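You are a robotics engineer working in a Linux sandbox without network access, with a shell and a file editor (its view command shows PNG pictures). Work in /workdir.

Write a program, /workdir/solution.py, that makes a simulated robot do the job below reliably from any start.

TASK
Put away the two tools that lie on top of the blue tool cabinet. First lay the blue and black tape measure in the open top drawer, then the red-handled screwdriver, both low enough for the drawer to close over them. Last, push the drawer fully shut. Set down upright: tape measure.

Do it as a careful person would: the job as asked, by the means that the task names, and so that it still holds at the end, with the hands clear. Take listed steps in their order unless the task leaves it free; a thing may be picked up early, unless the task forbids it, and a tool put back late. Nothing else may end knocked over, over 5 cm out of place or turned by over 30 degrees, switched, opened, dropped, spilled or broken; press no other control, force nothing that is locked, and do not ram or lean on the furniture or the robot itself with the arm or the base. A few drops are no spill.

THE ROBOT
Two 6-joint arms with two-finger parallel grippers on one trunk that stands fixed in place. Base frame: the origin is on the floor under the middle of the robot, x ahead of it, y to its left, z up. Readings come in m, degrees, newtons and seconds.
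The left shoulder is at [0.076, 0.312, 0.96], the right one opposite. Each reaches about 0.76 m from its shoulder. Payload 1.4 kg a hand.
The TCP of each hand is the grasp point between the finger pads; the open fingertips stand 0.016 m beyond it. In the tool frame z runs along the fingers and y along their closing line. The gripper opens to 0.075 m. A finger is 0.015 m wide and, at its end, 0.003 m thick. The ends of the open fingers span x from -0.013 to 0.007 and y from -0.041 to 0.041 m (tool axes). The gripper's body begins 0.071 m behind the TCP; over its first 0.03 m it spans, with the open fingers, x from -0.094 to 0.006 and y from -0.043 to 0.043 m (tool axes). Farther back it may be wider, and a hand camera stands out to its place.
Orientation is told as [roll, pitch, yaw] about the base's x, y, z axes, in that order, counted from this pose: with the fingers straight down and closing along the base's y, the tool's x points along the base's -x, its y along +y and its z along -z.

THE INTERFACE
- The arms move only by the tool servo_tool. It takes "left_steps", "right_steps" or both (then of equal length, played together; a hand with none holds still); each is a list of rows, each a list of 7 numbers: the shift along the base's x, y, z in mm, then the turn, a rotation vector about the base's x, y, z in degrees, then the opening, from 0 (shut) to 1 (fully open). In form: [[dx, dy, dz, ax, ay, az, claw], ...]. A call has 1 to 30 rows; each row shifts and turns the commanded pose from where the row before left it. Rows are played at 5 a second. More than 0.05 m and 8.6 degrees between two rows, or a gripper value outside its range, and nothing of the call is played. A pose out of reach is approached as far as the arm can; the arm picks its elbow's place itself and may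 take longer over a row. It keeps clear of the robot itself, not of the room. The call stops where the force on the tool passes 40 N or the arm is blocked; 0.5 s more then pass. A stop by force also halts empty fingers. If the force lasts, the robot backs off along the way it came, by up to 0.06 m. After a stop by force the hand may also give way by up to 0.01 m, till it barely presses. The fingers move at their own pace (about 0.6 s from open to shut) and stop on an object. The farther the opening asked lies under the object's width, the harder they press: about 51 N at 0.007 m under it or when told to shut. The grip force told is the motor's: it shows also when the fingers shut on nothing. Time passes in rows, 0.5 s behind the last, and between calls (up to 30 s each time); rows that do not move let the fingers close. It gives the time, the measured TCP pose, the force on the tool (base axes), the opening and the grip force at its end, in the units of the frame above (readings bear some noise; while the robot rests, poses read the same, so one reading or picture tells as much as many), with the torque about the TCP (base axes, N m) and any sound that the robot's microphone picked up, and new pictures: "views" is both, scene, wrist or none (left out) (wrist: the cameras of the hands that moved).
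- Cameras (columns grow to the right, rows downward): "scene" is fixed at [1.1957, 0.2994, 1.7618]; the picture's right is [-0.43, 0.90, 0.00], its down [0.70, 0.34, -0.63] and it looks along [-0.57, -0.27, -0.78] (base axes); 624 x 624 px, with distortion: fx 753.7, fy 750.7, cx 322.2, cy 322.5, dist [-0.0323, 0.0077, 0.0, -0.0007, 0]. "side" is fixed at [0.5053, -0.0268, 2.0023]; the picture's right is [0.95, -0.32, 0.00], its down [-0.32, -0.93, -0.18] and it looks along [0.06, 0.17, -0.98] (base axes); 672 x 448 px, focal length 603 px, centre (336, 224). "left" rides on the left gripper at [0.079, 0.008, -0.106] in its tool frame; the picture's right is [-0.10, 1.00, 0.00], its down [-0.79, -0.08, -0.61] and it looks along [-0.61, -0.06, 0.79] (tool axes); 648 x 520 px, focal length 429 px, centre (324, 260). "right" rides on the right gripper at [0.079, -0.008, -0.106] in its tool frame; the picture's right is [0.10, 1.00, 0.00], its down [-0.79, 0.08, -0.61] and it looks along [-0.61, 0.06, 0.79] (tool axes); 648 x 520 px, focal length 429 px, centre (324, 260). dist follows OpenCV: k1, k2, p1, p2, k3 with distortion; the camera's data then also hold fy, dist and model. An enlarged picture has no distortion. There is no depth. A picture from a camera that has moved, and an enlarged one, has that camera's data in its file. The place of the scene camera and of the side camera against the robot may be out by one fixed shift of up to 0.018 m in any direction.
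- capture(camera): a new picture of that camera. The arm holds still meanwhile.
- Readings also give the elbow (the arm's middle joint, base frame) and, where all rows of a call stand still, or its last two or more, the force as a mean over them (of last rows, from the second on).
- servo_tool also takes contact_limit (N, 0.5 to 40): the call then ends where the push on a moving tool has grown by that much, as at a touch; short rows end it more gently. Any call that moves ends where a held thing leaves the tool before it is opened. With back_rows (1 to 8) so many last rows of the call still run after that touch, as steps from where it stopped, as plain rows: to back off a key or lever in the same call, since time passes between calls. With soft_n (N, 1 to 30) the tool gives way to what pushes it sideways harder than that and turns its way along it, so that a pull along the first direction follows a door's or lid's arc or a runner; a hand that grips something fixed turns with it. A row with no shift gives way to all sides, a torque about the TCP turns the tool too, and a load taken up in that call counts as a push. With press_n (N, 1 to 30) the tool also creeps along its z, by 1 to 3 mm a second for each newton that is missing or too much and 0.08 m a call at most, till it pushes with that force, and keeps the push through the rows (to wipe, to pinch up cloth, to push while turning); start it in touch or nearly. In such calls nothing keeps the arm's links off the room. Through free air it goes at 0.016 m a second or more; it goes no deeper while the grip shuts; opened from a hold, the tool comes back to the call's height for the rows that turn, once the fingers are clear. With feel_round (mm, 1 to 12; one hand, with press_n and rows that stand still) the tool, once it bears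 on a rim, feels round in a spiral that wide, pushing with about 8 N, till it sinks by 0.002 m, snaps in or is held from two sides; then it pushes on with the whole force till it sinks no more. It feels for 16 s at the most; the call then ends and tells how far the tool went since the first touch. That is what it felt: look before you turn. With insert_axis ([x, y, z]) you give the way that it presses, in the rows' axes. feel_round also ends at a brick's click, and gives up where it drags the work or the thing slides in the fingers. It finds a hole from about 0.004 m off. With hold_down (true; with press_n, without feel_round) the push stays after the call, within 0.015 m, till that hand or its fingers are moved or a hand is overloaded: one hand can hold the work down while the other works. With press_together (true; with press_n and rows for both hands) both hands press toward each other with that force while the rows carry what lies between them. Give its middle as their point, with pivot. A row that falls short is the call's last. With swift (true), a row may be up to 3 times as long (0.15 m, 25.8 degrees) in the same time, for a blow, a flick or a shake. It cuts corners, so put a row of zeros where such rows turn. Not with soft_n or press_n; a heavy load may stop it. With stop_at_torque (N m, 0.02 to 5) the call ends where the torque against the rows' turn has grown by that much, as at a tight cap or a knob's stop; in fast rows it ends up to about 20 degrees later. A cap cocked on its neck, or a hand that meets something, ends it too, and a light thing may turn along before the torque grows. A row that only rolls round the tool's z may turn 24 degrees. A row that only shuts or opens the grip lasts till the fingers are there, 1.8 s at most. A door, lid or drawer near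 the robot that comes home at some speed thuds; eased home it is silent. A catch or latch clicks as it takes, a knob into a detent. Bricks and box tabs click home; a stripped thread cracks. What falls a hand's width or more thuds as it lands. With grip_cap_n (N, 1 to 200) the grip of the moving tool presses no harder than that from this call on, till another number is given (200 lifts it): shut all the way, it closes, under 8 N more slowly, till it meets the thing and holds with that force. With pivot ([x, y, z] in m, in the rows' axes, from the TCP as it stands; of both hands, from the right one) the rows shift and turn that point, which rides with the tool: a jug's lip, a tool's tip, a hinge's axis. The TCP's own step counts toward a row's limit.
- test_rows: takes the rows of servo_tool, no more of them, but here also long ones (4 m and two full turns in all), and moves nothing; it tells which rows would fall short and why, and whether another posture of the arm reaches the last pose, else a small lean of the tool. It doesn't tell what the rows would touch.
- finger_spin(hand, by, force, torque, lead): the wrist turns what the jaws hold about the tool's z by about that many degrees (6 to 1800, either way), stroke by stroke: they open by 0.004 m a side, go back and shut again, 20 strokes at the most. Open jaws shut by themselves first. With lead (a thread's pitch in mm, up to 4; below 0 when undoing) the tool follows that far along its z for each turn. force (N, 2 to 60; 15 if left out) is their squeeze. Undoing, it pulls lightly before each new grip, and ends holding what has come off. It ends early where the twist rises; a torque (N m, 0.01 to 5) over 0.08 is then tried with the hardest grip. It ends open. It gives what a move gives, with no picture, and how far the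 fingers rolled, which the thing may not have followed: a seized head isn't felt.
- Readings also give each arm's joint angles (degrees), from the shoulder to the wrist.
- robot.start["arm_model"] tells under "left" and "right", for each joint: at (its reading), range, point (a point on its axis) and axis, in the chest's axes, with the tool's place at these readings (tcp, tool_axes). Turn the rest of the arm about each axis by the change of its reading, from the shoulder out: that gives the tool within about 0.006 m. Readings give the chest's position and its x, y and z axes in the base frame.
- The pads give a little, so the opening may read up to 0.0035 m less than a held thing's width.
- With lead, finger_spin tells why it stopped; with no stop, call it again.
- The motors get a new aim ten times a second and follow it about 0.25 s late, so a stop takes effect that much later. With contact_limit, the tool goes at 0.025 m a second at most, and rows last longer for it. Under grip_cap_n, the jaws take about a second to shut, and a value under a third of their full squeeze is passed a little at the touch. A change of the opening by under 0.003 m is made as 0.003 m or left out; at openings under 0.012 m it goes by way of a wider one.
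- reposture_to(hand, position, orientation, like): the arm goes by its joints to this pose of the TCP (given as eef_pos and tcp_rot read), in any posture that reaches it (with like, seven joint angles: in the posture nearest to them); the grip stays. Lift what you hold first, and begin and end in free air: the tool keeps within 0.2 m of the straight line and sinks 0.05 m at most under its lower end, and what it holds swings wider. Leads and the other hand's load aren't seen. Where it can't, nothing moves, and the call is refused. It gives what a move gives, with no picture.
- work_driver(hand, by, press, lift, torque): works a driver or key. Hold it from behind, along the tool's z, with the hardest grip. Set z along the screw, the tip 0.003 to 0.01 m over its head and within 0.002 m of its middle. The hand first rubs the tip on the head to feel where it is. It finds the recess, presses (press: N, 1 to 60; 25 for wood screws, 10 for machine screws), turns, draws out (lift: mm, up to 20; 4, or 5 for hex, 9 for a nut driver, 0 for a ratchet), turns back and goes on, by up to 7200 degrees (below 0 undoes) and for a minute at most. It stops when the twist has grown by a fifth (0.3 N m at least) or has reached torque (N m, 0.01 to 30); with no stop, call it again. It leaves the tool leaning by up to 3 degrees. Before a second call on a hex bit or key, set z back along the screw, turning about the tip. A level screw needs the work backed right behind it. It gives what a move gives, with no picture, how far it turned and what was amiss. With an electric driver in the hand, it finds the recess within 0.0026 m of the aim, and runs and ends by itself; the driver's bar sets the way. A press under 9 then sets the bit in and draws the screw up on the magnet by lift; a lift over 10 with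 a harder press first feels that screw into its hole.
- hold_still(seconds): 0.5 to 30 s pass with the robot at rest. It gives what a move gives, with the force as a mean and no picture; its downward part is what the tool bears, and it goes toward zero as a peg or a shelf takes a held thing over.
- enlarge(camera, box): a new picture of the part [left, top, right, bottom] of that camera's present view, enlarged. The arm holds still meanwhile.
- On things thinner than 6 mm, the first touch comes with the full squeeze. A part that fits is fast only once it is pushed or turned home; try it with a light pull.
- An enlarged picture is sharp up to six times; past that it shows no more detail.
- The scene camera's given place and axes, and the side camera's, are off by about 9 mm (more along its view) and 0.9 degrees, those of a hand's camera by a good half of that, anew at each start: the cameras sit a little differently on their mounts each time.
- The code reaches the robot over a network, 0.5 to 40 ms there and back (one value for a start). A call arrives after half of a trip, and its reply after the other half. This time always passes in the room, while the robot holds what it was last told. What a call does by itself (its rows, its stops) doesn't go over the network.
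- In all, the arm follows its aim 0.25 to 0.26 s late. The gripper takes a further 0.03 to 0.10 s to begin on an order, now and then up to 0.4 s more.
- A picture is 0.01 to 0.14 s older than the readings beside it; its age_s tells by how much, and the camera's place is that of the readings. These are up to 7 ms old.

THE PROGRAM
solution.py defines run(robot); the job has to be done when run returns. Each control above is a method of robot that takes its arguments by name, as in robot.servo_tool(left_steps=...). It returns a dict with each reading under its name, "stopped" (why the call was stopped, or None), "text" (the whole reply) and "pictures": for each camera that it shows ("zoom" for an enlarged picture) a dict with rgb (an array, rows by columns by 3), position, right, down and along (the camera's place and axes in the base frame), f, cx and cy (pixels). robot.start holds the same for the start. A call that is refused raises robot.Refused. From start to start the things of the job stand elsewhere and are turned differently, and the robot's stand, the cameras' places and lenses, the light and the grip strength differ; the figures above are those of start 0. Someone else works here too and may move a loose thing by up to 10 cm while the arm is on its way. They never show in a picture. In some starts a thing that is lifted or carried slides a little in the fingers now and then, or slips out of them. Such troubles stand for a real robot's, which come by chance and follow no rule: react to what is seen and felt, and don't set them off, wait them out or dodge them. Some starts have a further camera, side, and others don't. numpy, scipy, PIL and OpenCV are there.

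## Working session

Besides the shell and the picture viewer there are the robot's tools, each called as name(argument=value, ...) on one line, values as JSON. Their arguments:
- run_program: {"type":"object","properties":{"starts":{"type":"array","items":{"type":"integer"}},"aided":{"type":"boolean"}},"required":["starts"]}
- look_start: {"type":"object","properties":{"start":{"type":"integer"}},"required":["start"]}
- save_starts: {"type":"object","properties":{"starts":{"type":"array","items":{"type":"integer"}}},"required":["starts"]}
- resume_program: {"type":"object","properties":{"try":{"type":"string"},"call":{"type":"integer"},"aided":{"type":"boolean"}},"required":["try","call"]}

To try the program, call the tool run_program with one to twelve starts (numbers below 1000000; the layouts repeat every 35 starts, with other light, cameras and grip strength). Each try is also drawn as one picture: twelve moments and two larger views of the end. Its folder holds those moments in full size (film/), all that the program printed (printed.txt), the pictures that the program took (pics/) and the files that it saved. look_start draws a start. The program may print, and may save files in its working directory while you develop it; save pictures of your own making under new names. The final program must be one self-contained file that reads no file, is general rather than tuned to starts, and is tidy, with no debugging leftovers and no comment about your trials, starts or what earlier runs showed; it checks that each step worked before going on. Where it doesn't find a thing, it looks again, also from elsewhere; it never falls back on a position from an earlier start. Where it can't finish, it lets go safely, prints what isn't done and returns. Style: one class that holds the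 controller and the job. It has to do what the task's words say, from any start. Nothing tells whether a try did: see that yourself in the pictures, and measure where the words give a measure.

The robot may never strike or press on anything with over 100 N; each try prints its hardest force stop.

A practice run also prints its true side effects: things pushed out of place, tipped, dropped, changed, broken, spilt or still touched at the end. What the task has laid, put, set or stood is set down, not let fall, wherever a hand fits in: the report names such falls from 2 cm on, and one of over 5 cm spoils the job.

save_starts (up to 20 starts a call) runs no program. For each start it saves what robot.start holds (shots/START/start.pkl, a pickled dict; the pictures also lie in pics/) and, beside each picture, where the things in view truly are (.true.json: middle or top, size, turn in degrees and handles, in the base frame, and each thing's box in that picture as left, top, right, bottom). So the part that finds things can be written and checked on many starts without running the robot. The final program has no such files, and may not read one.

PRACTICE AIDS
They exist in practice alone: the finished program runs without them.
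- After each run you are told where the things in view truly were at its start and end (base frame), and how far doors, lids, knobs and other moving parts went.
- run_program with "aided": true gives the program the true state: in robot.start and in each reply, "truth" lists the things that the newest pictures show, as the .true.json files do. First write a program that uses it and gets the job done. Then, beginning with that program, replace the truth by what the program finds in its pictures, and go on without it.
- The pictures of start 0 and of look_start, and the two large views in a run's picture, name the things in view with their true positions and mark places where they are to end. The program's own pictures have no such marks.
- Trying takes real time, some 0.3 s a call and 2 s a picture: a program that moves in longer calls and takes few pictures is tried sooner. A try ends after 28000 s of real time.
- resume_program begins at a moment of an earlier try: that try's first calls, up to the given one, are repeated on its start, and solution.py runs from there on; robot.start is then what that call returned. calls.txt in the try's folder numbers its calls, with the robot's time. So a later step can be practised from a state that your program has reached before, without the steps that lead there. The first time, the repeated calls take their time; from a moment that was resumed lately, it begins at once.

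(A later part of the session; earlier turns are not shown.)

```bash
cd /workdir && cat parts/p6*.py
```

```text
    # ------------------------------------------------------------ finding things

    def axis(self):
        return complex(*carry(self.base[self.hand], [YAW_AXIS[self.hand]])[0, :2])

    def spot(self, views, name):
        """Looks for the thing in the views, on the top and in the drawer, and notes its pose; tells whether it is seen."""
        views = [self.without(view, {TAPE, RULER, self.held} - {name}) for view in views]
        known = self.things.get(name)
        pose, score, possible = search(views, name, known, known is not None or name in self.fallen, self.opening, self.random)
        seen = score > max(LEAST[name][0], LEAST[name][1] * possible)
        LOG('spot', name, seen, round(score), round(score / (possible + 1), 2), pose is not None and np.r_[place_of(pose), attitude_of(name, pose)].round(3), TRUTH(self, name, pose))
        if seen and name == RULER:
            outward = np.r_[pose[:2, 3] - (self.axis().real, self.axis().imag), 0]
            before = self.fallen.get(RULER, known)
            pose = pose @ turn(Z, 180 * (pose[:3, 0] @ (outward if before is None else before[:3, 0]) < 0))
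        if seen:
            self.things[name] = pose
        return seen

    def inspect(self, views):
        """Finds how the held thing sits in the fingers, in which it may slide and pivot."""
        views = [self.without(view, {TAPE}) for view in views]
        tool, scale = self.tool(), np.r_[np.radians((1, 6, 1)), 0.006, 0.002, 0.006]
        possible = evidence(views, self.held, (tool @ self.in_hand)[None])[1][0]

        def rate(steps):
            prior = np.log1p(steps ** 2).sum(1) + 0.3 * (steps[:, [0, 2, 4]] ** 2).sum(1)
            return evidence(views, self.held, tool @ nudge(steps * scale) @ self.in_hand)[0] - 0.012 * possible * prior

        starts = self.random.normal(size=(800, 6)) * (1, 2, 1, 1, 1, 1) * np.linspace(0, 1.5, 800)[:, None]
        best = climb(rate, starts, np.full(6, 0.4), self.random)
        LOG('inspect', round(possible), (rate(np.array([0 * best, best])) / (possible + 1)).round(2), (best * scale * np.repeat([57.3, 1000], 3)).round(1), TRUTH(self, self.held, tool @ nudge(best * scale) @ self.in_hand))
        if rate(best[None])[0] > max(LEAST[self.held][0], 0.15 * possible):
            self.in_hand = nudge(best * scale) @ self.in_hand

    def survey(self, *needed):
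        """Looks at where everything is; while a needed thing is not seen, looks again from elsewhere."""
        for attempt in range(6):
            views = self.look()
            self.check_grip()
            if self.held in (RULER, SCREWDRIVER):
                self.inspect(views)
            seen = {name for name in (RULER, TAPE, SCREWDRIVER, PENCIL) if name != self.held and self.spot(views, name)}
            missing = [name for name in needed if name not in seen]
            if not missing:
                return
            self.look_elsewhere(missing[0] if attempt < 2 else None)
        raise Setback(f'the {missing[0]} is nowhere to be seen')

    def look_elsewhere(self, name):
        """Moves the hand's camera to a new view of where the thing was last seen, or else of the top or the drawer."""
        pose = self.things.get(name, self.fallen.get(name))
        if pose is not None:
            points = carry(pose, BODY[name][:, :3])
        else:
            level = self.random.choice((TOP, FLOOR))
            points = np.c_[self.random.uniform(*surface_bounds(level, self.opening), (40, 2)), np.full(40, level)]
        joints, cameras, seen = self.vantages(points)
        height = np.clip(cameras[:, 2, 3] - points[0, 2], 0, 0.2)
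        novelty = np.minimum(np.abs(joints - self.joints()).max(1), 25)
        self.travel(joints[(seen.mean(1) * height * novelty * self.random.uniform(0.8, 1, len(joints))).argmax()])

    # ------------------------------------------------------------ planning

    def staying(self, starts):
        """A bonus, up to one, for plans that start where the hand already is."""
        return np.clip(1.5 - apart(starts, self.tool()) / 0.04, 0, 1)

    def grasps(self, name):
        """The grips that the arm can take on the thing: their ways in, the thing's poses in the tool, and ratings."""
        pose, (before, after, cost) = self.things[name], grips(name)
        tools, obstacles = pose @ before, self.obstacles([name])
        if name == RULER:
            paths = raised(tools, (0.08, 0, 0.04, 0.12, 0.16))
        else:
            paths = np.concatenate([backed(tools, (APPROACH, 0, APPROACH / 2)), raised(tools, [0.03])], 1)
            obstacles.append((pose, BOXES[name]))
        rating = self.merit(paths, obstacles, SPAN[name], NO_LOAD) - cost
        if name == RULER and self.borrowed:
            rating += np.minimum(self.merit(raised(self.ruler_home @ after, (0, 0.08, 0.16)), obstacles, RELEASE), 0)
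        possible = np.isfinite(rating)
        return paths[possible, :2], inverse(after[possible]), rating[possible]

    def berths(self, name, in_hand):
        """The poses in the drawer at which the arm can set the thing down, best first, and their ratings.

        The tape measure needs bare floor to stand on; the screwdriver may lie across the ruler if it must."""
        bounds = surface_bounds(FLOOR, self.opening)
        places = grid(*(np.arange(low + 0.03, high - 0.03, 0.015) for low, high in bounds.T), np.arange(0, 360, 10))
        poses = flat(np.transpose(places), FLOOR + HALF[name][2])
        poses = poses[self.solve(raised(poses @ inverse(in_hand), (0, HOVER)))[1].min(1) > 3]
        spheres, ignored = moved_spheres(poses, BODY[name]), [name] + [RULER] * (name == SCREWDRIVER)
        room = {other: gaps(spheres, [(pose, BOXES[other])]).min(-1) for other, pose in self.things.items()}
        free = np.min([room_within(spheres, bounds)] + [room[other] for other in room if other not in ignored], 0)
        chosen = np.flatnonzero(free > 0.011)
        chosen = chosen[::len(chosen) // 1500 + 1]
        tools, load = poses[chosen] @ inverse(in_hand), moved_spheres(in_hand, BODY[name])
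        rating = self.merit(raised(tools, np.linspace(0, HOVER, 4)), self.obstacles(ignored), RELEASE, load)
        if RULER in room:
            rating += 200 * np.clip(room[RULER][chosen], 0, 0.004)
        order = np.argsort(-rating)[:np.isfinite(rating).sum()]
        return poses[chosen[order]], rating[order]

    def room_left(self, poses):
        """For each berth of the tape measure, how well the arm can then take the ruler and lay down the screwdriver."""
        later = []
        if RULER in self.things:
            paths, in_hand, rating = self.grasps(RULER)
            later.append((RULER, paths[:, 1], in_hand, rating))
        for end in (0, 180):
            in_hand = inverse(shift(-0.046, 0, 0) @ leaning(end, 45))
            berths, rating = (values[:300:4] for values in self.berths(SCREWDRIVER, in_hand))
            later.append((SCREWDRIVER, berths @ inverse(in_hand), in_hand, rating))
        total = np.zeros(len(poses))
        for name, tools, in_hand, rating in later:
            parts = arm_parts(self.hand, self.solve(tools)[0], RELEASE, self.base[self.hand])
            spheres = np.concatenate(parts[:5] + [moved_spheres(tools @ in_hand, BODY[name])], -2)
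            room = np.array([gaps(spheres, [(pose, BOXES[TAPE])]).min(-1) for pose in poses])
            total += (rating + 80 * np.minimum(room, 0.03) - 4 * (room < 0.012)).max(1, initial=-1)
        return total

    def plan_grasp(self, name):
        paths, in_hand, rating = self.grasps(name)
        if not len(paths):
            raise Setback(f'the {name} cannot be grasped where it lies')
        best = (rating + 0.6 * self.staying(paths[:, 0])).argmax()
        return paths[best, 0], paths[best, 1], in_hand[best]

    def plan_berth(self):
        poses, rating = self.berths(self.held, self.in_hand)
        if not len(poses):
            raise Setback(f'there is no room for the {self.held} in the drawer')
        starts = shift(0, 0, HOVER) @ poses @ inverse(self.in_hand)
        rating = rating + 0.6 * self.staying(starts)
        if self.held == TAPE:
            rating += self.room_left(poses)
        return starts[rating.argmax()], poses[rating.argmax()]

    def plan_return(self):
        """Plans to lay what is held where it was taken from; the ruler, where it belongs."""
        home = self.ruler_home if self.held == RULER else self.taken_from
        x, y, heading = grid(*[np.linspace(-1, 1, 7)] * 3)
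        poses = home @ flat(np.c_[0.021 * x, 0.021 * y, 9 * heading])
        paths = raised(poses @ inverse(self.in_hand), np.linspace(0, TOP + 0.055 - home[2, 3], 5))
        rating = self.merit(paths, self.obstacles(), RELEASE) - 1.5 * (x ** 2 + y ** 2 + heading ** 2)
        if not np.isfinite(rating.max()):
            raise Setback(f'the {self.held} cannot be laid back')
        return paths[rating.argmax(), -1], poses[rating.argmax()]

    def plan_stroke(self, name):
        """Plans the stroke of the ruler that brings the thing nearest to a grasp."""
        centre, facing = on_mat(name, self.things[name])
        axis, obstacles, above = self.axis(), self.obstacles([name]), shift(0, 0, 2 * HALF[name][2] + 0.015)
        others = [(pose, BOXES[other]) for other, pose in self.things.items() if other != name]

        def tool_poses(numbers, steps):
            return strokes(name, centre, facing, axis, numbers, steps)[1] @ inverse(self.in_hand)

        def rate(numbers):
            tools = tool_poses(numbers, 4)
            paths = np.concatenate([tools, above @ tools[:, [0, -1]]], 1)
            rating = 0.01 * (self.merit(paths, obstacles, self.gap(), NO_LOAD) + self.staying(paths[:, -2]))
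            fits = np.flatnonzero(np.isfinite(rating))
            room = np.minimum(self.clearance(self.solve(tools[fits, 0])[0], [(self.things[name], BOXES[name])], load=NO_LOAD),
                              gaps(moved_spheres(tools[fits] @ self.in_hand, BODY[RULER]), others).min((1, 2), initial=1))
            rating[fits] -= stroke_cost(name, centre, facing, axis, numbers[fits], others) + (room < 0.02)
            return rating

        starts = self.random.uniform(STROKE_LOW, STROKE_HIGH, (30000, len(STROKE_LOW)))
        starts = np.vstack([self.stroke, starts[self.solve(tool_poses(starts, 2))[1].min(1) > 3][:1500]])
        self.stroke = climb(rate, starts, (STROKE_HIGH - STROKE_LOW) * (0.04, 0.1, 0.15, 0.15, 0.15, 0.2, 0.2), self.random)
        self.stroke = np.clip(self.stroke, STROKE_LOW, STROKE_HIGH)
        if rate(self.stroke[None])[0] < -1:
            raise Setback(f'the ruler does not reach the {name}')
        tools = tool_poses(self.stroke[None], int(self.stroke[3] / 0.005) + 2)[0]
        LOG('stroke', self.stroke.round(3), rate(self.stroke[None]).round(3), PREDICT(self, name))
        return above @ tools[0], tools

    def plan_drag(self):
        """Plans how one fingertip presses on the fallen ruler and draws it nearer."""
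        spot, swing, tilt, roll, veer, length = grid(np.linspace(-0.14, 0.1, 7), (-15, 0, 15), np.arange(28, 69, 5),
                                                     (-90, 90), np.arange(-60, 61, 20), (0.03, 0.06, 0.1))
        points = carry(self.things[RULER], np.outer(spot, (1, 0, 0)))
        level = np.where(points[:, 2] > TOP, TOP, FLOOR)
        borne = supported(np.c_[points, level], self.opening) & (points[:, 2] < level + 0.025)
        outward = np.angle(points[:, 0] + 1j * points[:, 1] - self.axis(), deg=True)
        tools = shift(*points.T) @ leaning(outward + swing, tilt) @ turn(Z, roll)
        tools = tools @ shift(0.0035, np.sign(tools[:, 2, 1]) * (OPEN / 2 + 0.003), -FINGERTIP[Z])
        ways = -length[:, None] * np.exp(1j * np.radians(outward + veer))[:, None] * (0, 0, 1 / 3, 2 / 3, 1, 1)
        paths = (shift(ways.real, ways.imag, np.array((0.045, 0, 0, 0, 0, 0.045))) @ tools[:, None])[borne]
        rating = 30 * length * np.cos(np.radians(veer)) - 8 * spot + self.random.uniform(0, 0.3, len(spot))
        rating = rating[borne] + self.merit(paths, self.obstacles([RULER]), OPEN) + self.staying(paths[:, 0])
        if not np.isfinite(rating.max(initial=-np.inf)):
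            raise Setback('the ruler has fallen out of reach')
        LOG('drag', [round(float(v[borne][rating.argmax()]), 2) for v in (spot, swing, tilt, roll, veer, length)])
        return paths[rating.argmax()][[0, 1, -2]]

    def plan_push(self):
        """Plans how the shut fingers push the drawer's pull home: tool poses at its start and end, and a rating."""
        x, swing, first_tilt, last_tilt = grid(np.arange(-0.26, 0.27, 0.04), np.arange(-60, 61, 15), *[np.arange(0, 61, 10)] * 2)
        rating, ends = -np.abs(first_tilt - last_tilt) / 60 - np.abs(x), []
        for opening, tilt in ((self.opening, first_tilt), (0, last_tilt)):
            heading = np.degrees(np.angle(x + 1j * (PULL_FRONT - opening) - self.axis())) + swing
            tool = leaning(heading, tilt)
            tool = shift(x, 0, PULL_HEIGHT - 0.017 + fingertip_drop(tool, 0)) @ tool
            ends.append(shift(0, PULL_FRONT - opening - finger_front(self.hand, tool), 0) @ tool)
            rating += 0.7 * np.sin(np.radians(heading))
        steps = np.array([difference(last, first) for first, last in zip(*ends)])
        merits = []
        for share in np.linspace(0, 1, 4):
            tools = shift(0, -0.025, 0) @ nudge(share * steps * np.repeat((1, 0), 3))
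            tools[:, :3, :3] = tools[:, :3, :3] @ ends[0][:, :3, :3]
            tools[:, :3, 3] += ends[0][:, :3, 3] + share * steps[:, 3:]
            paths = np.stack([tools, shift(0, 0.01, 0) @ tools], 1)
            merits.append(self.merit(paths, self.obstacles(self.things, (1 - share) * self.opening), 0))
        rating += np.min(merits, 0)
        return ends[0][rating.argmax()], ends[1][rating.argmax()], rating.max()

    # ------------------------------------------------------------ the steps

    def line_up(self, plan, *needed):
        """Goes to where the plan starts, then looks and plans anew, till it still starts there; gives the rest of it."""
        for attempt in range(5):
            start, *rest = plan()
            if attempt and apart(start, self.tool()) < 0.04:
                self.settle(start)
                return rest
            self.travel(start)
            self.settle(start, tolerance=0.006)
            self.survey(*needed)
        raise Setback('things keep changing their places')

    def pick(self, name):
        self.set_fingers(SPAN[name])
        tool, in_hand = self.line_up(lambda: self.plan_grasp(name), name)
        start = self.tool()
        if name == RULER:
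            self.settle(shift(0, 0, 0.018) @ tool, tolerance=0.002)
            tool, aimed = shift(0, 0, min(self.touch_down(tool, 2) + 0.004, 0)) @ tool, tool
            in_hand = inverse(tool) @ aimed @ in_hand
        else:
            self.settle(tool, 0.01, 0.002)
        self.set_fingers(0)
        if abs(self.gap() - 0.031) > 0.006:
            self.set_fingers(SPAN[name])
            self.glide(start)
            raise Setback(f'the fingers have missed the {name}')
        if name == RULER and not self.borrowed:
            self.ruler_home, self.borrowed = self.ruler_home if self.is_home(self.things[name]) else self.things[name], True
        self.held, self.in_hand, self.taken_from = name, in_hand, self.things.pop(name)
        self.fallen.pop(name, None)
        LOG('picked', name, TRUTH(self, name, self.tool() @ self.in_hand))
        self.glide(shift(0, 0, 0.03) @ tool, 0.008)
        if name == RULER:
            self.glide(shift(0, 0, 0.16) @ tool)

    def set_down(self, plan):
        """Carries what is held to the pose that the plan gives, and lets go of it once it bears on the surface."""
        name, (pose,) = self.held, self.line_up(plan)
        start, tool = self.tool(), pose @ inverse(self.in_hand)
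        tool[2, 3] = max(tool[2, 3], attitude_of(name, pose)[0] + fingertip_drop(tool, self.gap()))
        self.settle(shift(0, 0, 0.02) @ tool, 0.012, 0.002)
        if self.touch_down(tool, 4) > 0.015:
            self.glide(start)
            raise Setback(f'something is in the way of the {name}')
        self.held, self.things[name] = None, pose
        self.set_fingers(RELEASE)
        self.glide(shift(0, 0, 0.04) @ self.tool(), 0.008)
        self.glide(start)

    def rake(self, name):
        """Draws the thing nearer with one stroke of the ruler."""
        (tools,) = self.line_up(lambda: self.plan_stroke(name), name)
        self.settle(shift(0, 0, 0.022) @ tools[0], 0.01, 0.002)
        self.glide(tools[0], 0.008, steer=False)
        LOG('at stroke', TRUTH(self, RULER, self.tool() @ self.in_hand))
        STROKELOG(self, name, 0)
        self.play(self.solve(tools[1:])[0], steer=False)
        STROKELOG(self, name, 1)
        LOG('in stroke', TRUTH(self, RULER, self.tool() @ self.in_hand), 'lag', (1000 * difference(self.tool() @ self.in_hand @ shift(.156, 0, 0), tools[-1] @ self.in_hand @ shift(.156, 0, 0))[3:]).round())
        self.glide(tools[-5], 0.006, steer=False)
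        self.glide(shift(0, 0, 2 * HALF[name][2] + 0.015) @ tools[-5])

    def drag_ruler(self):
        self.set_fingers(OPEN)
        first, last = self.line_up(self.plan_drag, RULER)
        self.settle(shift(0, 0, 0.018) @ first, 0.01, 0.002)
        self.glide(shift(0, 0, -0.008) @ first, 0.005, steer=False)
        self.glide(shift(0, 0, -0.008) @ last, 0.006, steer=False)
        self.glide(shift(0, 0, 0.045) @ last)

    def is_home(self, ruler):
        away = inverse(self.ruler_home) @ ruler
        return np.linalg.norm(away[:3, 3]) < 0.04 and away[0, 0] > np.cos(np.radians(20))

    def fetch_ruler(self):
        """Takes the next step toward holding the ruler."""
        self.survey(RULER)
        if RULER in self.fallen and self.grasps(RULER)[2].max(initial=-np.inf) < -1.5:
            with suppress(Setback):
                self.drag_ruler()
                return
        self.pick(RULER)

    def return_ruler(self):
        """Takes the next step toward having the ruler lie where it belongs."""
        if self.held:
            self.set_down(self.plan_return)
        self.survey(RULER)
        if RULER in self.fallen or not self.is_home(self.things[RULER]):
            self.fetch_ruler()
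        else:
            self.borrowed = False

    def stow(self, name):
        """Takes the next step toward having the thing set down in the drawer; tells whether that is done."""
        if self.held == name:
            self.set_down(self.plan_berth)
            return False
        self.survey(name)
        if name == TAPE and self.things[TAPE][2, 2] < 0.9:
            raise Setback('the tape measure has toppled')
        inside = self.things[name][2, 3] < TOP
        ease = self.grasps(name)[2].max(initial=-np.inf)
        LOG('stow', name, inside, round(ease, 2))
        if not inside and ease < (1.2 if self.held else 0):
            if not self.held:
                self.fetch_ruler()
            elif apart(inverse(self.in_hand), grips(RULER)[0][0]) > 0.06 and not self.is_home(self.taken_from):
                self.return_ruler()
            else:
                self.rake(name)
        elif self.borrowed:
            self.return_ruler()
        elif inside and (name not in self.fallen or ease == -np.inf):
            return True
        else:
            self.pick(name)
        return False

    def hand_over(self):
        """Takes the working hand away from the drawer, and makes the other one ready."""
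        joints = self.postures(1000, 0.05)
        lane = [(np.eye(4), [[(-HALF_WIDTH, -0.6, 0), (HALF_WIDTH, 0.1, 2)]])]
        self.travel(joints[self.clearance(joints, lane).argmax()])
        self.hand = HANDS[self.hand == HANDS[0]]
        if self.hand not in self.calibrated:
            self.calibrate()

    def shut_drawer(self):
        """Pushes the drawer shut; tells whether it is shut."""
        if self.plan_push()[2] < 1:
            self.hand_over()
        first, last, rating = self.plan_push()
        if not np.isfinite(rating):
            raise Setback('the drawer cannot be reached')
        self.set_fingers(0)
        self.travel(shift(0, -0.03, 0) @ first)
        self.settle(shift(0, -0.02, 0) @ first)
        self.glide(shift(0, -0.03, 0) @ last, 0.008)
        touched = self.glide(shift(0, 0.06, 0) @ last, 0.004, steer=False, contact_limit=15)
        short = last[1, 3] - self.tool()[1, 3]
        LOG('pushed', touched, round(short, 4))
        self.glide(shift(0, -0.05, 0) @ self.tool())
        self.rise()
        self.opening = max(short, 0)
        return short < 0.008

    def get_ready(self):
        """Finds the cabinet, frees the hands, and calibrates the one that is nearer to the top."""
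        self.find_cabinet()
        distances = {}
        for self.hand in HANDS:
            distances[self.hand] = abs(self.axis() - 0.5j * DEPTH)
            if self.clearance(self.joints(), self.obstacles()[:2]) < 0.06:
                self.rise()
        self.hand = min(distances, key=distances.get)
        self.calibrate()
        return True

    def let_go(self):
        """Lays down what is held, where it came from if possible, and lifts the hand clear."""
        for plan in (self.plan_return, self.plan_berth):
            with suppress(Setback):
                if self.held:
                    self.set_down(plan)
        with suppress(Setback):
            if self.held:
                self.glide(shift(0, 0, FLOOR - self.tool()[2, 3]) @ self.tool(), 0.004, contact_limit=8)
        self.held = None
        self.set_fingers(OPEN)
        with suppress(Setback):
            self.rise()

    def persist(self, step, *arguments):
        """Repeats the step till it tells that its work is done; after setbacks, plans may pass closer to things."""
        setbacks = []
        for _ in range(50):
            self.leeway = 0.009 if len(setbacks) < 3 else 0.004
            try:
                if step(*arguments):
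                    return
            except Setback as setback:
                setbacks.append(setback)
                LOG('SETBACK', setback)
                if len(setbacks) > 7:
                    raise
                print(f'Trying again, as {setback}.')
        raise Setback('it takes too many attempts')

    def work(self):
        to_do = {'put the tape measure away': (self.stow, TAPE), 'put the screwdriver away': (self.stow, SCREWDRIVER),
                 'shut the drawer': (self.shut_drawer,)}
        try:
            self.persist(self.get_ready)
            for name in list(to_do):
                self.persist(*to_do[name])
                del to_do[name]
            print('Both tools are in the drawer, and it is shut.')
        except (Setback, self.robot.Refused) as reason:
            if self.calibrated:
                self.let_go()
            undone = list(to_do) + ['lay the ruler back'] * self.borrowed
            print(f"Stopped, as {reason}. Not done: {', '.join(undone)}.")
        for name in self.fallen:
            print(f'The {name} has fallen and could not be set down again.')


def run(robot):
    Job(robot).work()
```

```bash
cd /workdir && cat dev/log.py dev/show.py dev/fake.py dev/lib.py dev/t_rake.py dev/rakeall.sh
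```

```text
np.set_printoptions(suppress=True,linewidth=250)
_LOG=open('log.txt','w')
def LOG(*a): print(*a,file=_LOG,flush=True)
def EXTRA(s): return '%.0fs '%s['clock']+' '.join(l[:110] for l in s['text'].split('\n') if l.strip() and not l.startswith(('left_','right_','clock','chest','left joints','right joints','stops so far')))[:200]
_TN={'tape measure':'tape measure','screwdriver':'cross screwdriver','ruler':'ruler','pencil':'pencil'}
def _things(s):
    t=s.get('truth')
    if t is None: return {}
    t=t['things'] if isinstance(t,dict) else t
    return {x['name']:x for x in t}
_SEEN={}
def LOGSTATE(j,r):
    j.state['_new']=0
    _SEEN.update(_things(r))
def TRUTH(j,name,pose):
    _SEEN.update(_things(j.state) if j.state.get('_new',1) else {}); j.state['_new']=0
    T0=_things(j.robot.start)
    if not T0 or pose is None: return ''
    d=T0['top tool cabinet drawer inside']; B=inverse(flat([*d['top'][:2],d['yaw']])@shift(0,.081,0))
    t=_SEEN.get(_TN[name])
    if t is None: return '(no truth)'
    c=carry(B,[t['centre']])[0]; yaw=wrap(t['yaw']+place_of(B)[2])
    return 'TRUE %s yaw %.0f tilt %s foot %.4f | err mm %s yaw %.0f'%(c.round(3),yaw,t['tilt'],t['foot_top_z'][0],((pose[:3,3]-c)*1000).round(),wrap(place_of(pose)[2]-yaw,180))
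def PREDICT(j,name):
    c,f=on_mat(name,j.things[name]); st,_=strokes(name,c,f,j.axis(),j.stroke[None],50); out=[]
    for mu in (.15,.5):
        cs,fs=pushed(name,c,f,st,mu); m=cs[0,-1]-fs[0,-1]*FOOTPRINT[name][0]; out.append('(%.3f %.3f %.0f)'%(m.real,m.imag,np.degrees(np.angle(fs[0,-1]))))
    return 'predict '+' '.join(out)
_ST=[]
def STROKELOG(j,name,k):
    import pickle
    T0=_things(j.robot.start)
    if not T0: return
    d=T0['top tool cabinet drawer inside']; B=inverse(flat([*d['top'][:2],d['yaw']])@shift(0,.081,0))
    _SEEN.update(_things(j.state)); tr={}
    for n in (name,RULER):
        t=_SEEN.get(_TN[n]); tr[n]=(carry(B,[t['centre']])[0],wrap(t['yaw']+place_of(B)[2]),t['tilt'],t['foot_top_z'][0])
    if k==0: _ST.append(dict(name=name,stroke=j.stroke,axis=j.axis(),pose=j.things[name],true=[]))
    _ST[-1]['true'].append(tr); pickle.dump(_ST,open('strokes.pkl','wb'))
class Resumed:
    """dev shim: gives a resumed run a start with pictures"""
    def __init__(s,r):
        s.r=r; st=dict(r.hold_still(seconds=.5)); st['pictures']={}; tr=[]
        for c in ('scene','side'):
            try: x=r.capture(camera=c); st['pictures'][c]=x['pictures'][c]; tr+=list(_things(x).values())
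            except r.Refused: pass
        if tr: st['truth']=tr
        s.start=st
    def __getattr__(s,k): return getattr(s.r,k)
import sys,glob,re
# show.py run [level]: compact log
d=sorted(glob.glob('runs/*'))[-1] if sys.argv[1]=='-' else sorted(glob.glob(f'runs/*{sys.argv[1]}'))[-1]
lv=int(sys.argv[2]) if len(sys.argv)>2 else 0; last={}
print(d)
for l in open(d+'/log.txt'):
    l=re.sub(r'stops so far: \d+, the hardest at \d+ N ?','',l); l=re.sub(r'\s+',' ',l.rstrip()).replace('[ ','[').replace(' ]',']').replace('np.float64','')
    if l.startswith(' play'):
        if lv<2 and not re.search(r'\d+s \S',l): continue
        if lv<2 and 'changed by as much' in l: continue
    if lv<2 and l.startswith((' fingers','calib','look')) and not re.search(r'\d+s \S',l): continue
    if l.startswith('spot'):
        m=re.match(r'spot (\D+) (True|False) \S+ \S+ (\[.*?\]|False)',l); key=m.group(1); val=m.group(2,3)
        if lv<2 and (last.get(key)==val or (key=='pencil')): continue
        if lv<1 and key=='ruler' and m.group(2)=='True' and key in last: continue
        last[key]=val
    if lv<1 and l.startswith(('in stroke',)): continue
    print(l[:260 if lv else 200])
exec(open('dev/data.py').read())
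def LOG(*a): pass
def EXTRA(s): return ''
TN={TAPE:'tape measure',SCREWDRIVER:'cross screwdriver',RULER:'ruler',PENCIL:'pencil'}
class Fake:
    def __init__(s,start): s.start=start
def job(i):
    s,t,B=load(i); j=Job(Fake(s)); j.base={h:B for h in HANDS}; j.opening=.3
    j.hand=min(HANDS,key=lambda h:np.linalg.norm(carry(B,[YAW_AXIS[h]])[0,:2]-(0,.2)))
    j.things={n:thing_pose(t[TN[n]],B,TOP+HALF[n][2]) for n in (TAPE,SCREWDRIVER)}
    j.things[RULER]=flat([-.074,-.1197,16],FLOOR+.0015); j.things[PENCIL]=flat([-.152,-.2347,0],FLOOR+.004)
    if j.hand=='right': j.things[RULER]=j.things[RULER]@turn(Z,180)
    return j
def TRUTH(*a): return ''
def PREDICT(*a): return ''
def LOGSTATE(*a): pass
def STROKELOG(*a): pass
import glob as _g
_src=''.join(open(_f).read() for _f in sorted(_g.glob('/workdir/parts/p*.py')))
open('/tmp/all.py','w').write(_src)
exec(compile(_src,'/tmp/all.py','exec')); exec(open('/workdir/dev/tools.py').read())
exec(open('dev/fake.py').read())
import time,sys
V='-v' in sys.argv
for i in [int(a) for a in sys.argv[1:] if a!='-v']:
    j=job(i); ax=j.axis()
    T,H,r=j.grasps(RULER); j.in_hand=H[r.argmax()]
    del j.things[RULER]; j.held=RULER; j.state=dict(j.state); j.state[j.hand+'_finger_gap']=.033
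    for name in (TAPE,SCREWDRIVER):
        line=[]; t0=time.time()
        for k in range(10):
            r=j.grasps(name)[2].max(initial=-9); c,f=on_mat(name,j.things[name])
            line.append('%.0f/%.0f'%(100*abs(c-ax),np.degrees(np.angle(f/(c-ax))))+V*('@(%.2f,%.2f)'%(c.real,c.imag)))
            if r>(0 if k==0 else 1.2): line.append('OK'); break
            try: j.plan_stroke(name); n=j.stroke
            except Setback: line.append("NO STROKE"); break
            st,_=strokes(name,c,f,ax,n[None],50); cs,fs=pushed(name,c,f,st,.3); c,f=cs[0,-1],fs[0,-1]
            if V: line.append('[%.0f o%.0f s%.0f L%.0f t%.0f sl%.0f]'%(n[0],n[1]*100,n[2],n[3]*100,n[4],n[5]))
            m=c-f*FOOTPRINT[name][0]; j.things[name]=flat([m.real,m.imag,np.degrees(np.angle(f))],TOP+HALF[name][2])
        if k or 'NO' in line[-1]: print(i,name[:4],*line,flush=True)
        del j.things[name]
cd /workdir; export OMP_NUM_THREADS=1 OPENBLAS_NUM_THREADS=1
(python3 dev/t_rake.py 0 1 2 3 4 5 6 7 8 9 10 > /tmp/a.txt 2>&1 & python3 dev/t_rake.py 11 12 13 14 15 16 17 18 19 > /tmp/b.txt 2>&1; wait); cat /tmp/a.txt /tmp/b.txt | cut -c1-200
```

```bash
cd /workdir && ls runs/011_start12 runs/011_start12/film | head -40; cat dev/tools.py dev/data.py; cat dev/x_flip.py; ls view | head -30
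```

```text
runs/011_start12:
calls.txt
film
film.png
log.txt
pics
printed.txt
solution.py

runs/011_start12/film:
00_0s.png
01_40s.png
02_78s.png
03_124s.png
04_169s.png
05_219s.png
06_284s.png
07_317s.png
08_365s.png
09_420s.png
10_461s.png
11_505s.png
import pickle, json, glob
np.set_printoptions(suppress=True,linewidth=200)
def rot_pose(p,rpy):
    T=shift(*p); T[:3,:3]=Rotation.from_euler('xyz',rpy,degrees=True).as_matrix(); return T@DOWN
def true_base(things):
    d=[t for t in things if t['name']=='top tool cabinet drawer inside'][0]
    return inverse(flat([*d['top'][:2],d['yaw']])@shift(0,.081,0))
def load(i):
    s=pickle.load(open(f'shots/{i}/start.pkl','rb')); t=json.load(open(f'shots/{i}/pics/000_scene.true.json'))['things']
    return s,{x['name']:x for x in t},true_base(t)
def draw(view,pts=None,col=(0,255,255),im=None):
    if im is None:
        im=(255*(view['rgb'][:,:,::-1].clip(0,255)/255.)**.7).astype(np.uint8).copy(); im[view['hidden']>0]//=2
    if pts is not None and len(pts):
        for u in project(view,pts)[0]: cv2.circle(im,(int(round(u[0])),int(round(u[1]))),1,col,-1)
    return im
def sheet(ims,cols,S,name='view/a.png',labels=None):
    out=[]
    for i,im in enumerate(ims):
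        h,w=im.shape[:2]; k=S/max(h,w); im=cv2.resize(im,(int(w*k),int(h*k)),interpolation=cv2.INTER_AREA)
        c=np.zeros((S,S,3),np.uint8); c[:im.shape[0],:im.shape[1]]=im
        if labels: cv2.putText(c,str(labels[i]),(4,16),0,.5,(0,255,0),1)
        out.append(c)
    while len(out)%cols: out.append(out[0]*0)
    cv2.imwrite(name,np.vstack([np.hstack(out[j:j+cols]) for j in range(0,len(out),cols)]))
exec(open('dev/lib.py').read())
FP=pickle.load(open('dev/fixedposes.pkl','rb'))
def thing_pose(t,B,z):
    c=carry(B,[t['centre']])[0]; return flat([c[0],c[1],t['yaw']+place_of(B)[2]],z)
def fixed_views(i):
    s,t,B=load(i); V=[]
    for n,p in zip(('scene','side'),FP[i]):
        v=view_of(s['pictures'][n]); v['pose']=p
        b=p@inverse(v['given'])
        for h in HANDS: cover(v,arm_parts(h,np.delete(s[h+'_joint angles'],2),OPEN,b),.012)
        V.append(v)
    return V,t,B
def hand_views(st):
    r=[x for x in pickle.load(open('/tmp/runs.pkl','rb')) if x['st']==st][0]; o=pickle.load(open(f'runs/008_start{st}/o.pkl','rb')); V=[]
    for e,x in zip(o['out'],r['V']):
        v=view_of(e['pic']); v['hidden']=x['hidden']; v['pose']=x['pose']
        if register(v,lambda v:cabinet_outline(v,.3),(4,2),(.3,.002))>.75: V.append(v)
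    return V
def run(robot):
    j=Job(robot); j.get_ready(); j.survey(RULER,SCREWDRIVER,TAPE); j.pick(RULER); j.survey()
    ax=j.axis(); c=complex(-.05,.15); c=ax+(c-ax)/abs(c-ax)*.72
    goals=[]
    for a in (40,-50):
        t=shift(0,0,.1)@strokes(SCREWDRIVER,c,1+0j,ax,np.array([[a,.03,0,.1,0,5,20]]),2)[1][0,0]@inverse(j.in_hand)
        goals.append(t); LOG('goal',t[:3,3].round(3),j.solve(t))
    for k in range(14):
        try: j.travel(goals[k%2])
        except Setback as e: LOG('SETBACK',k,e); break
    if j.held: j.survey(); j.set_down(j.plan_return)
a.png
b.png
c0.png
c12.png
c16.png
c2.png
c5.png
grip.png
m1.png
m2.png
```

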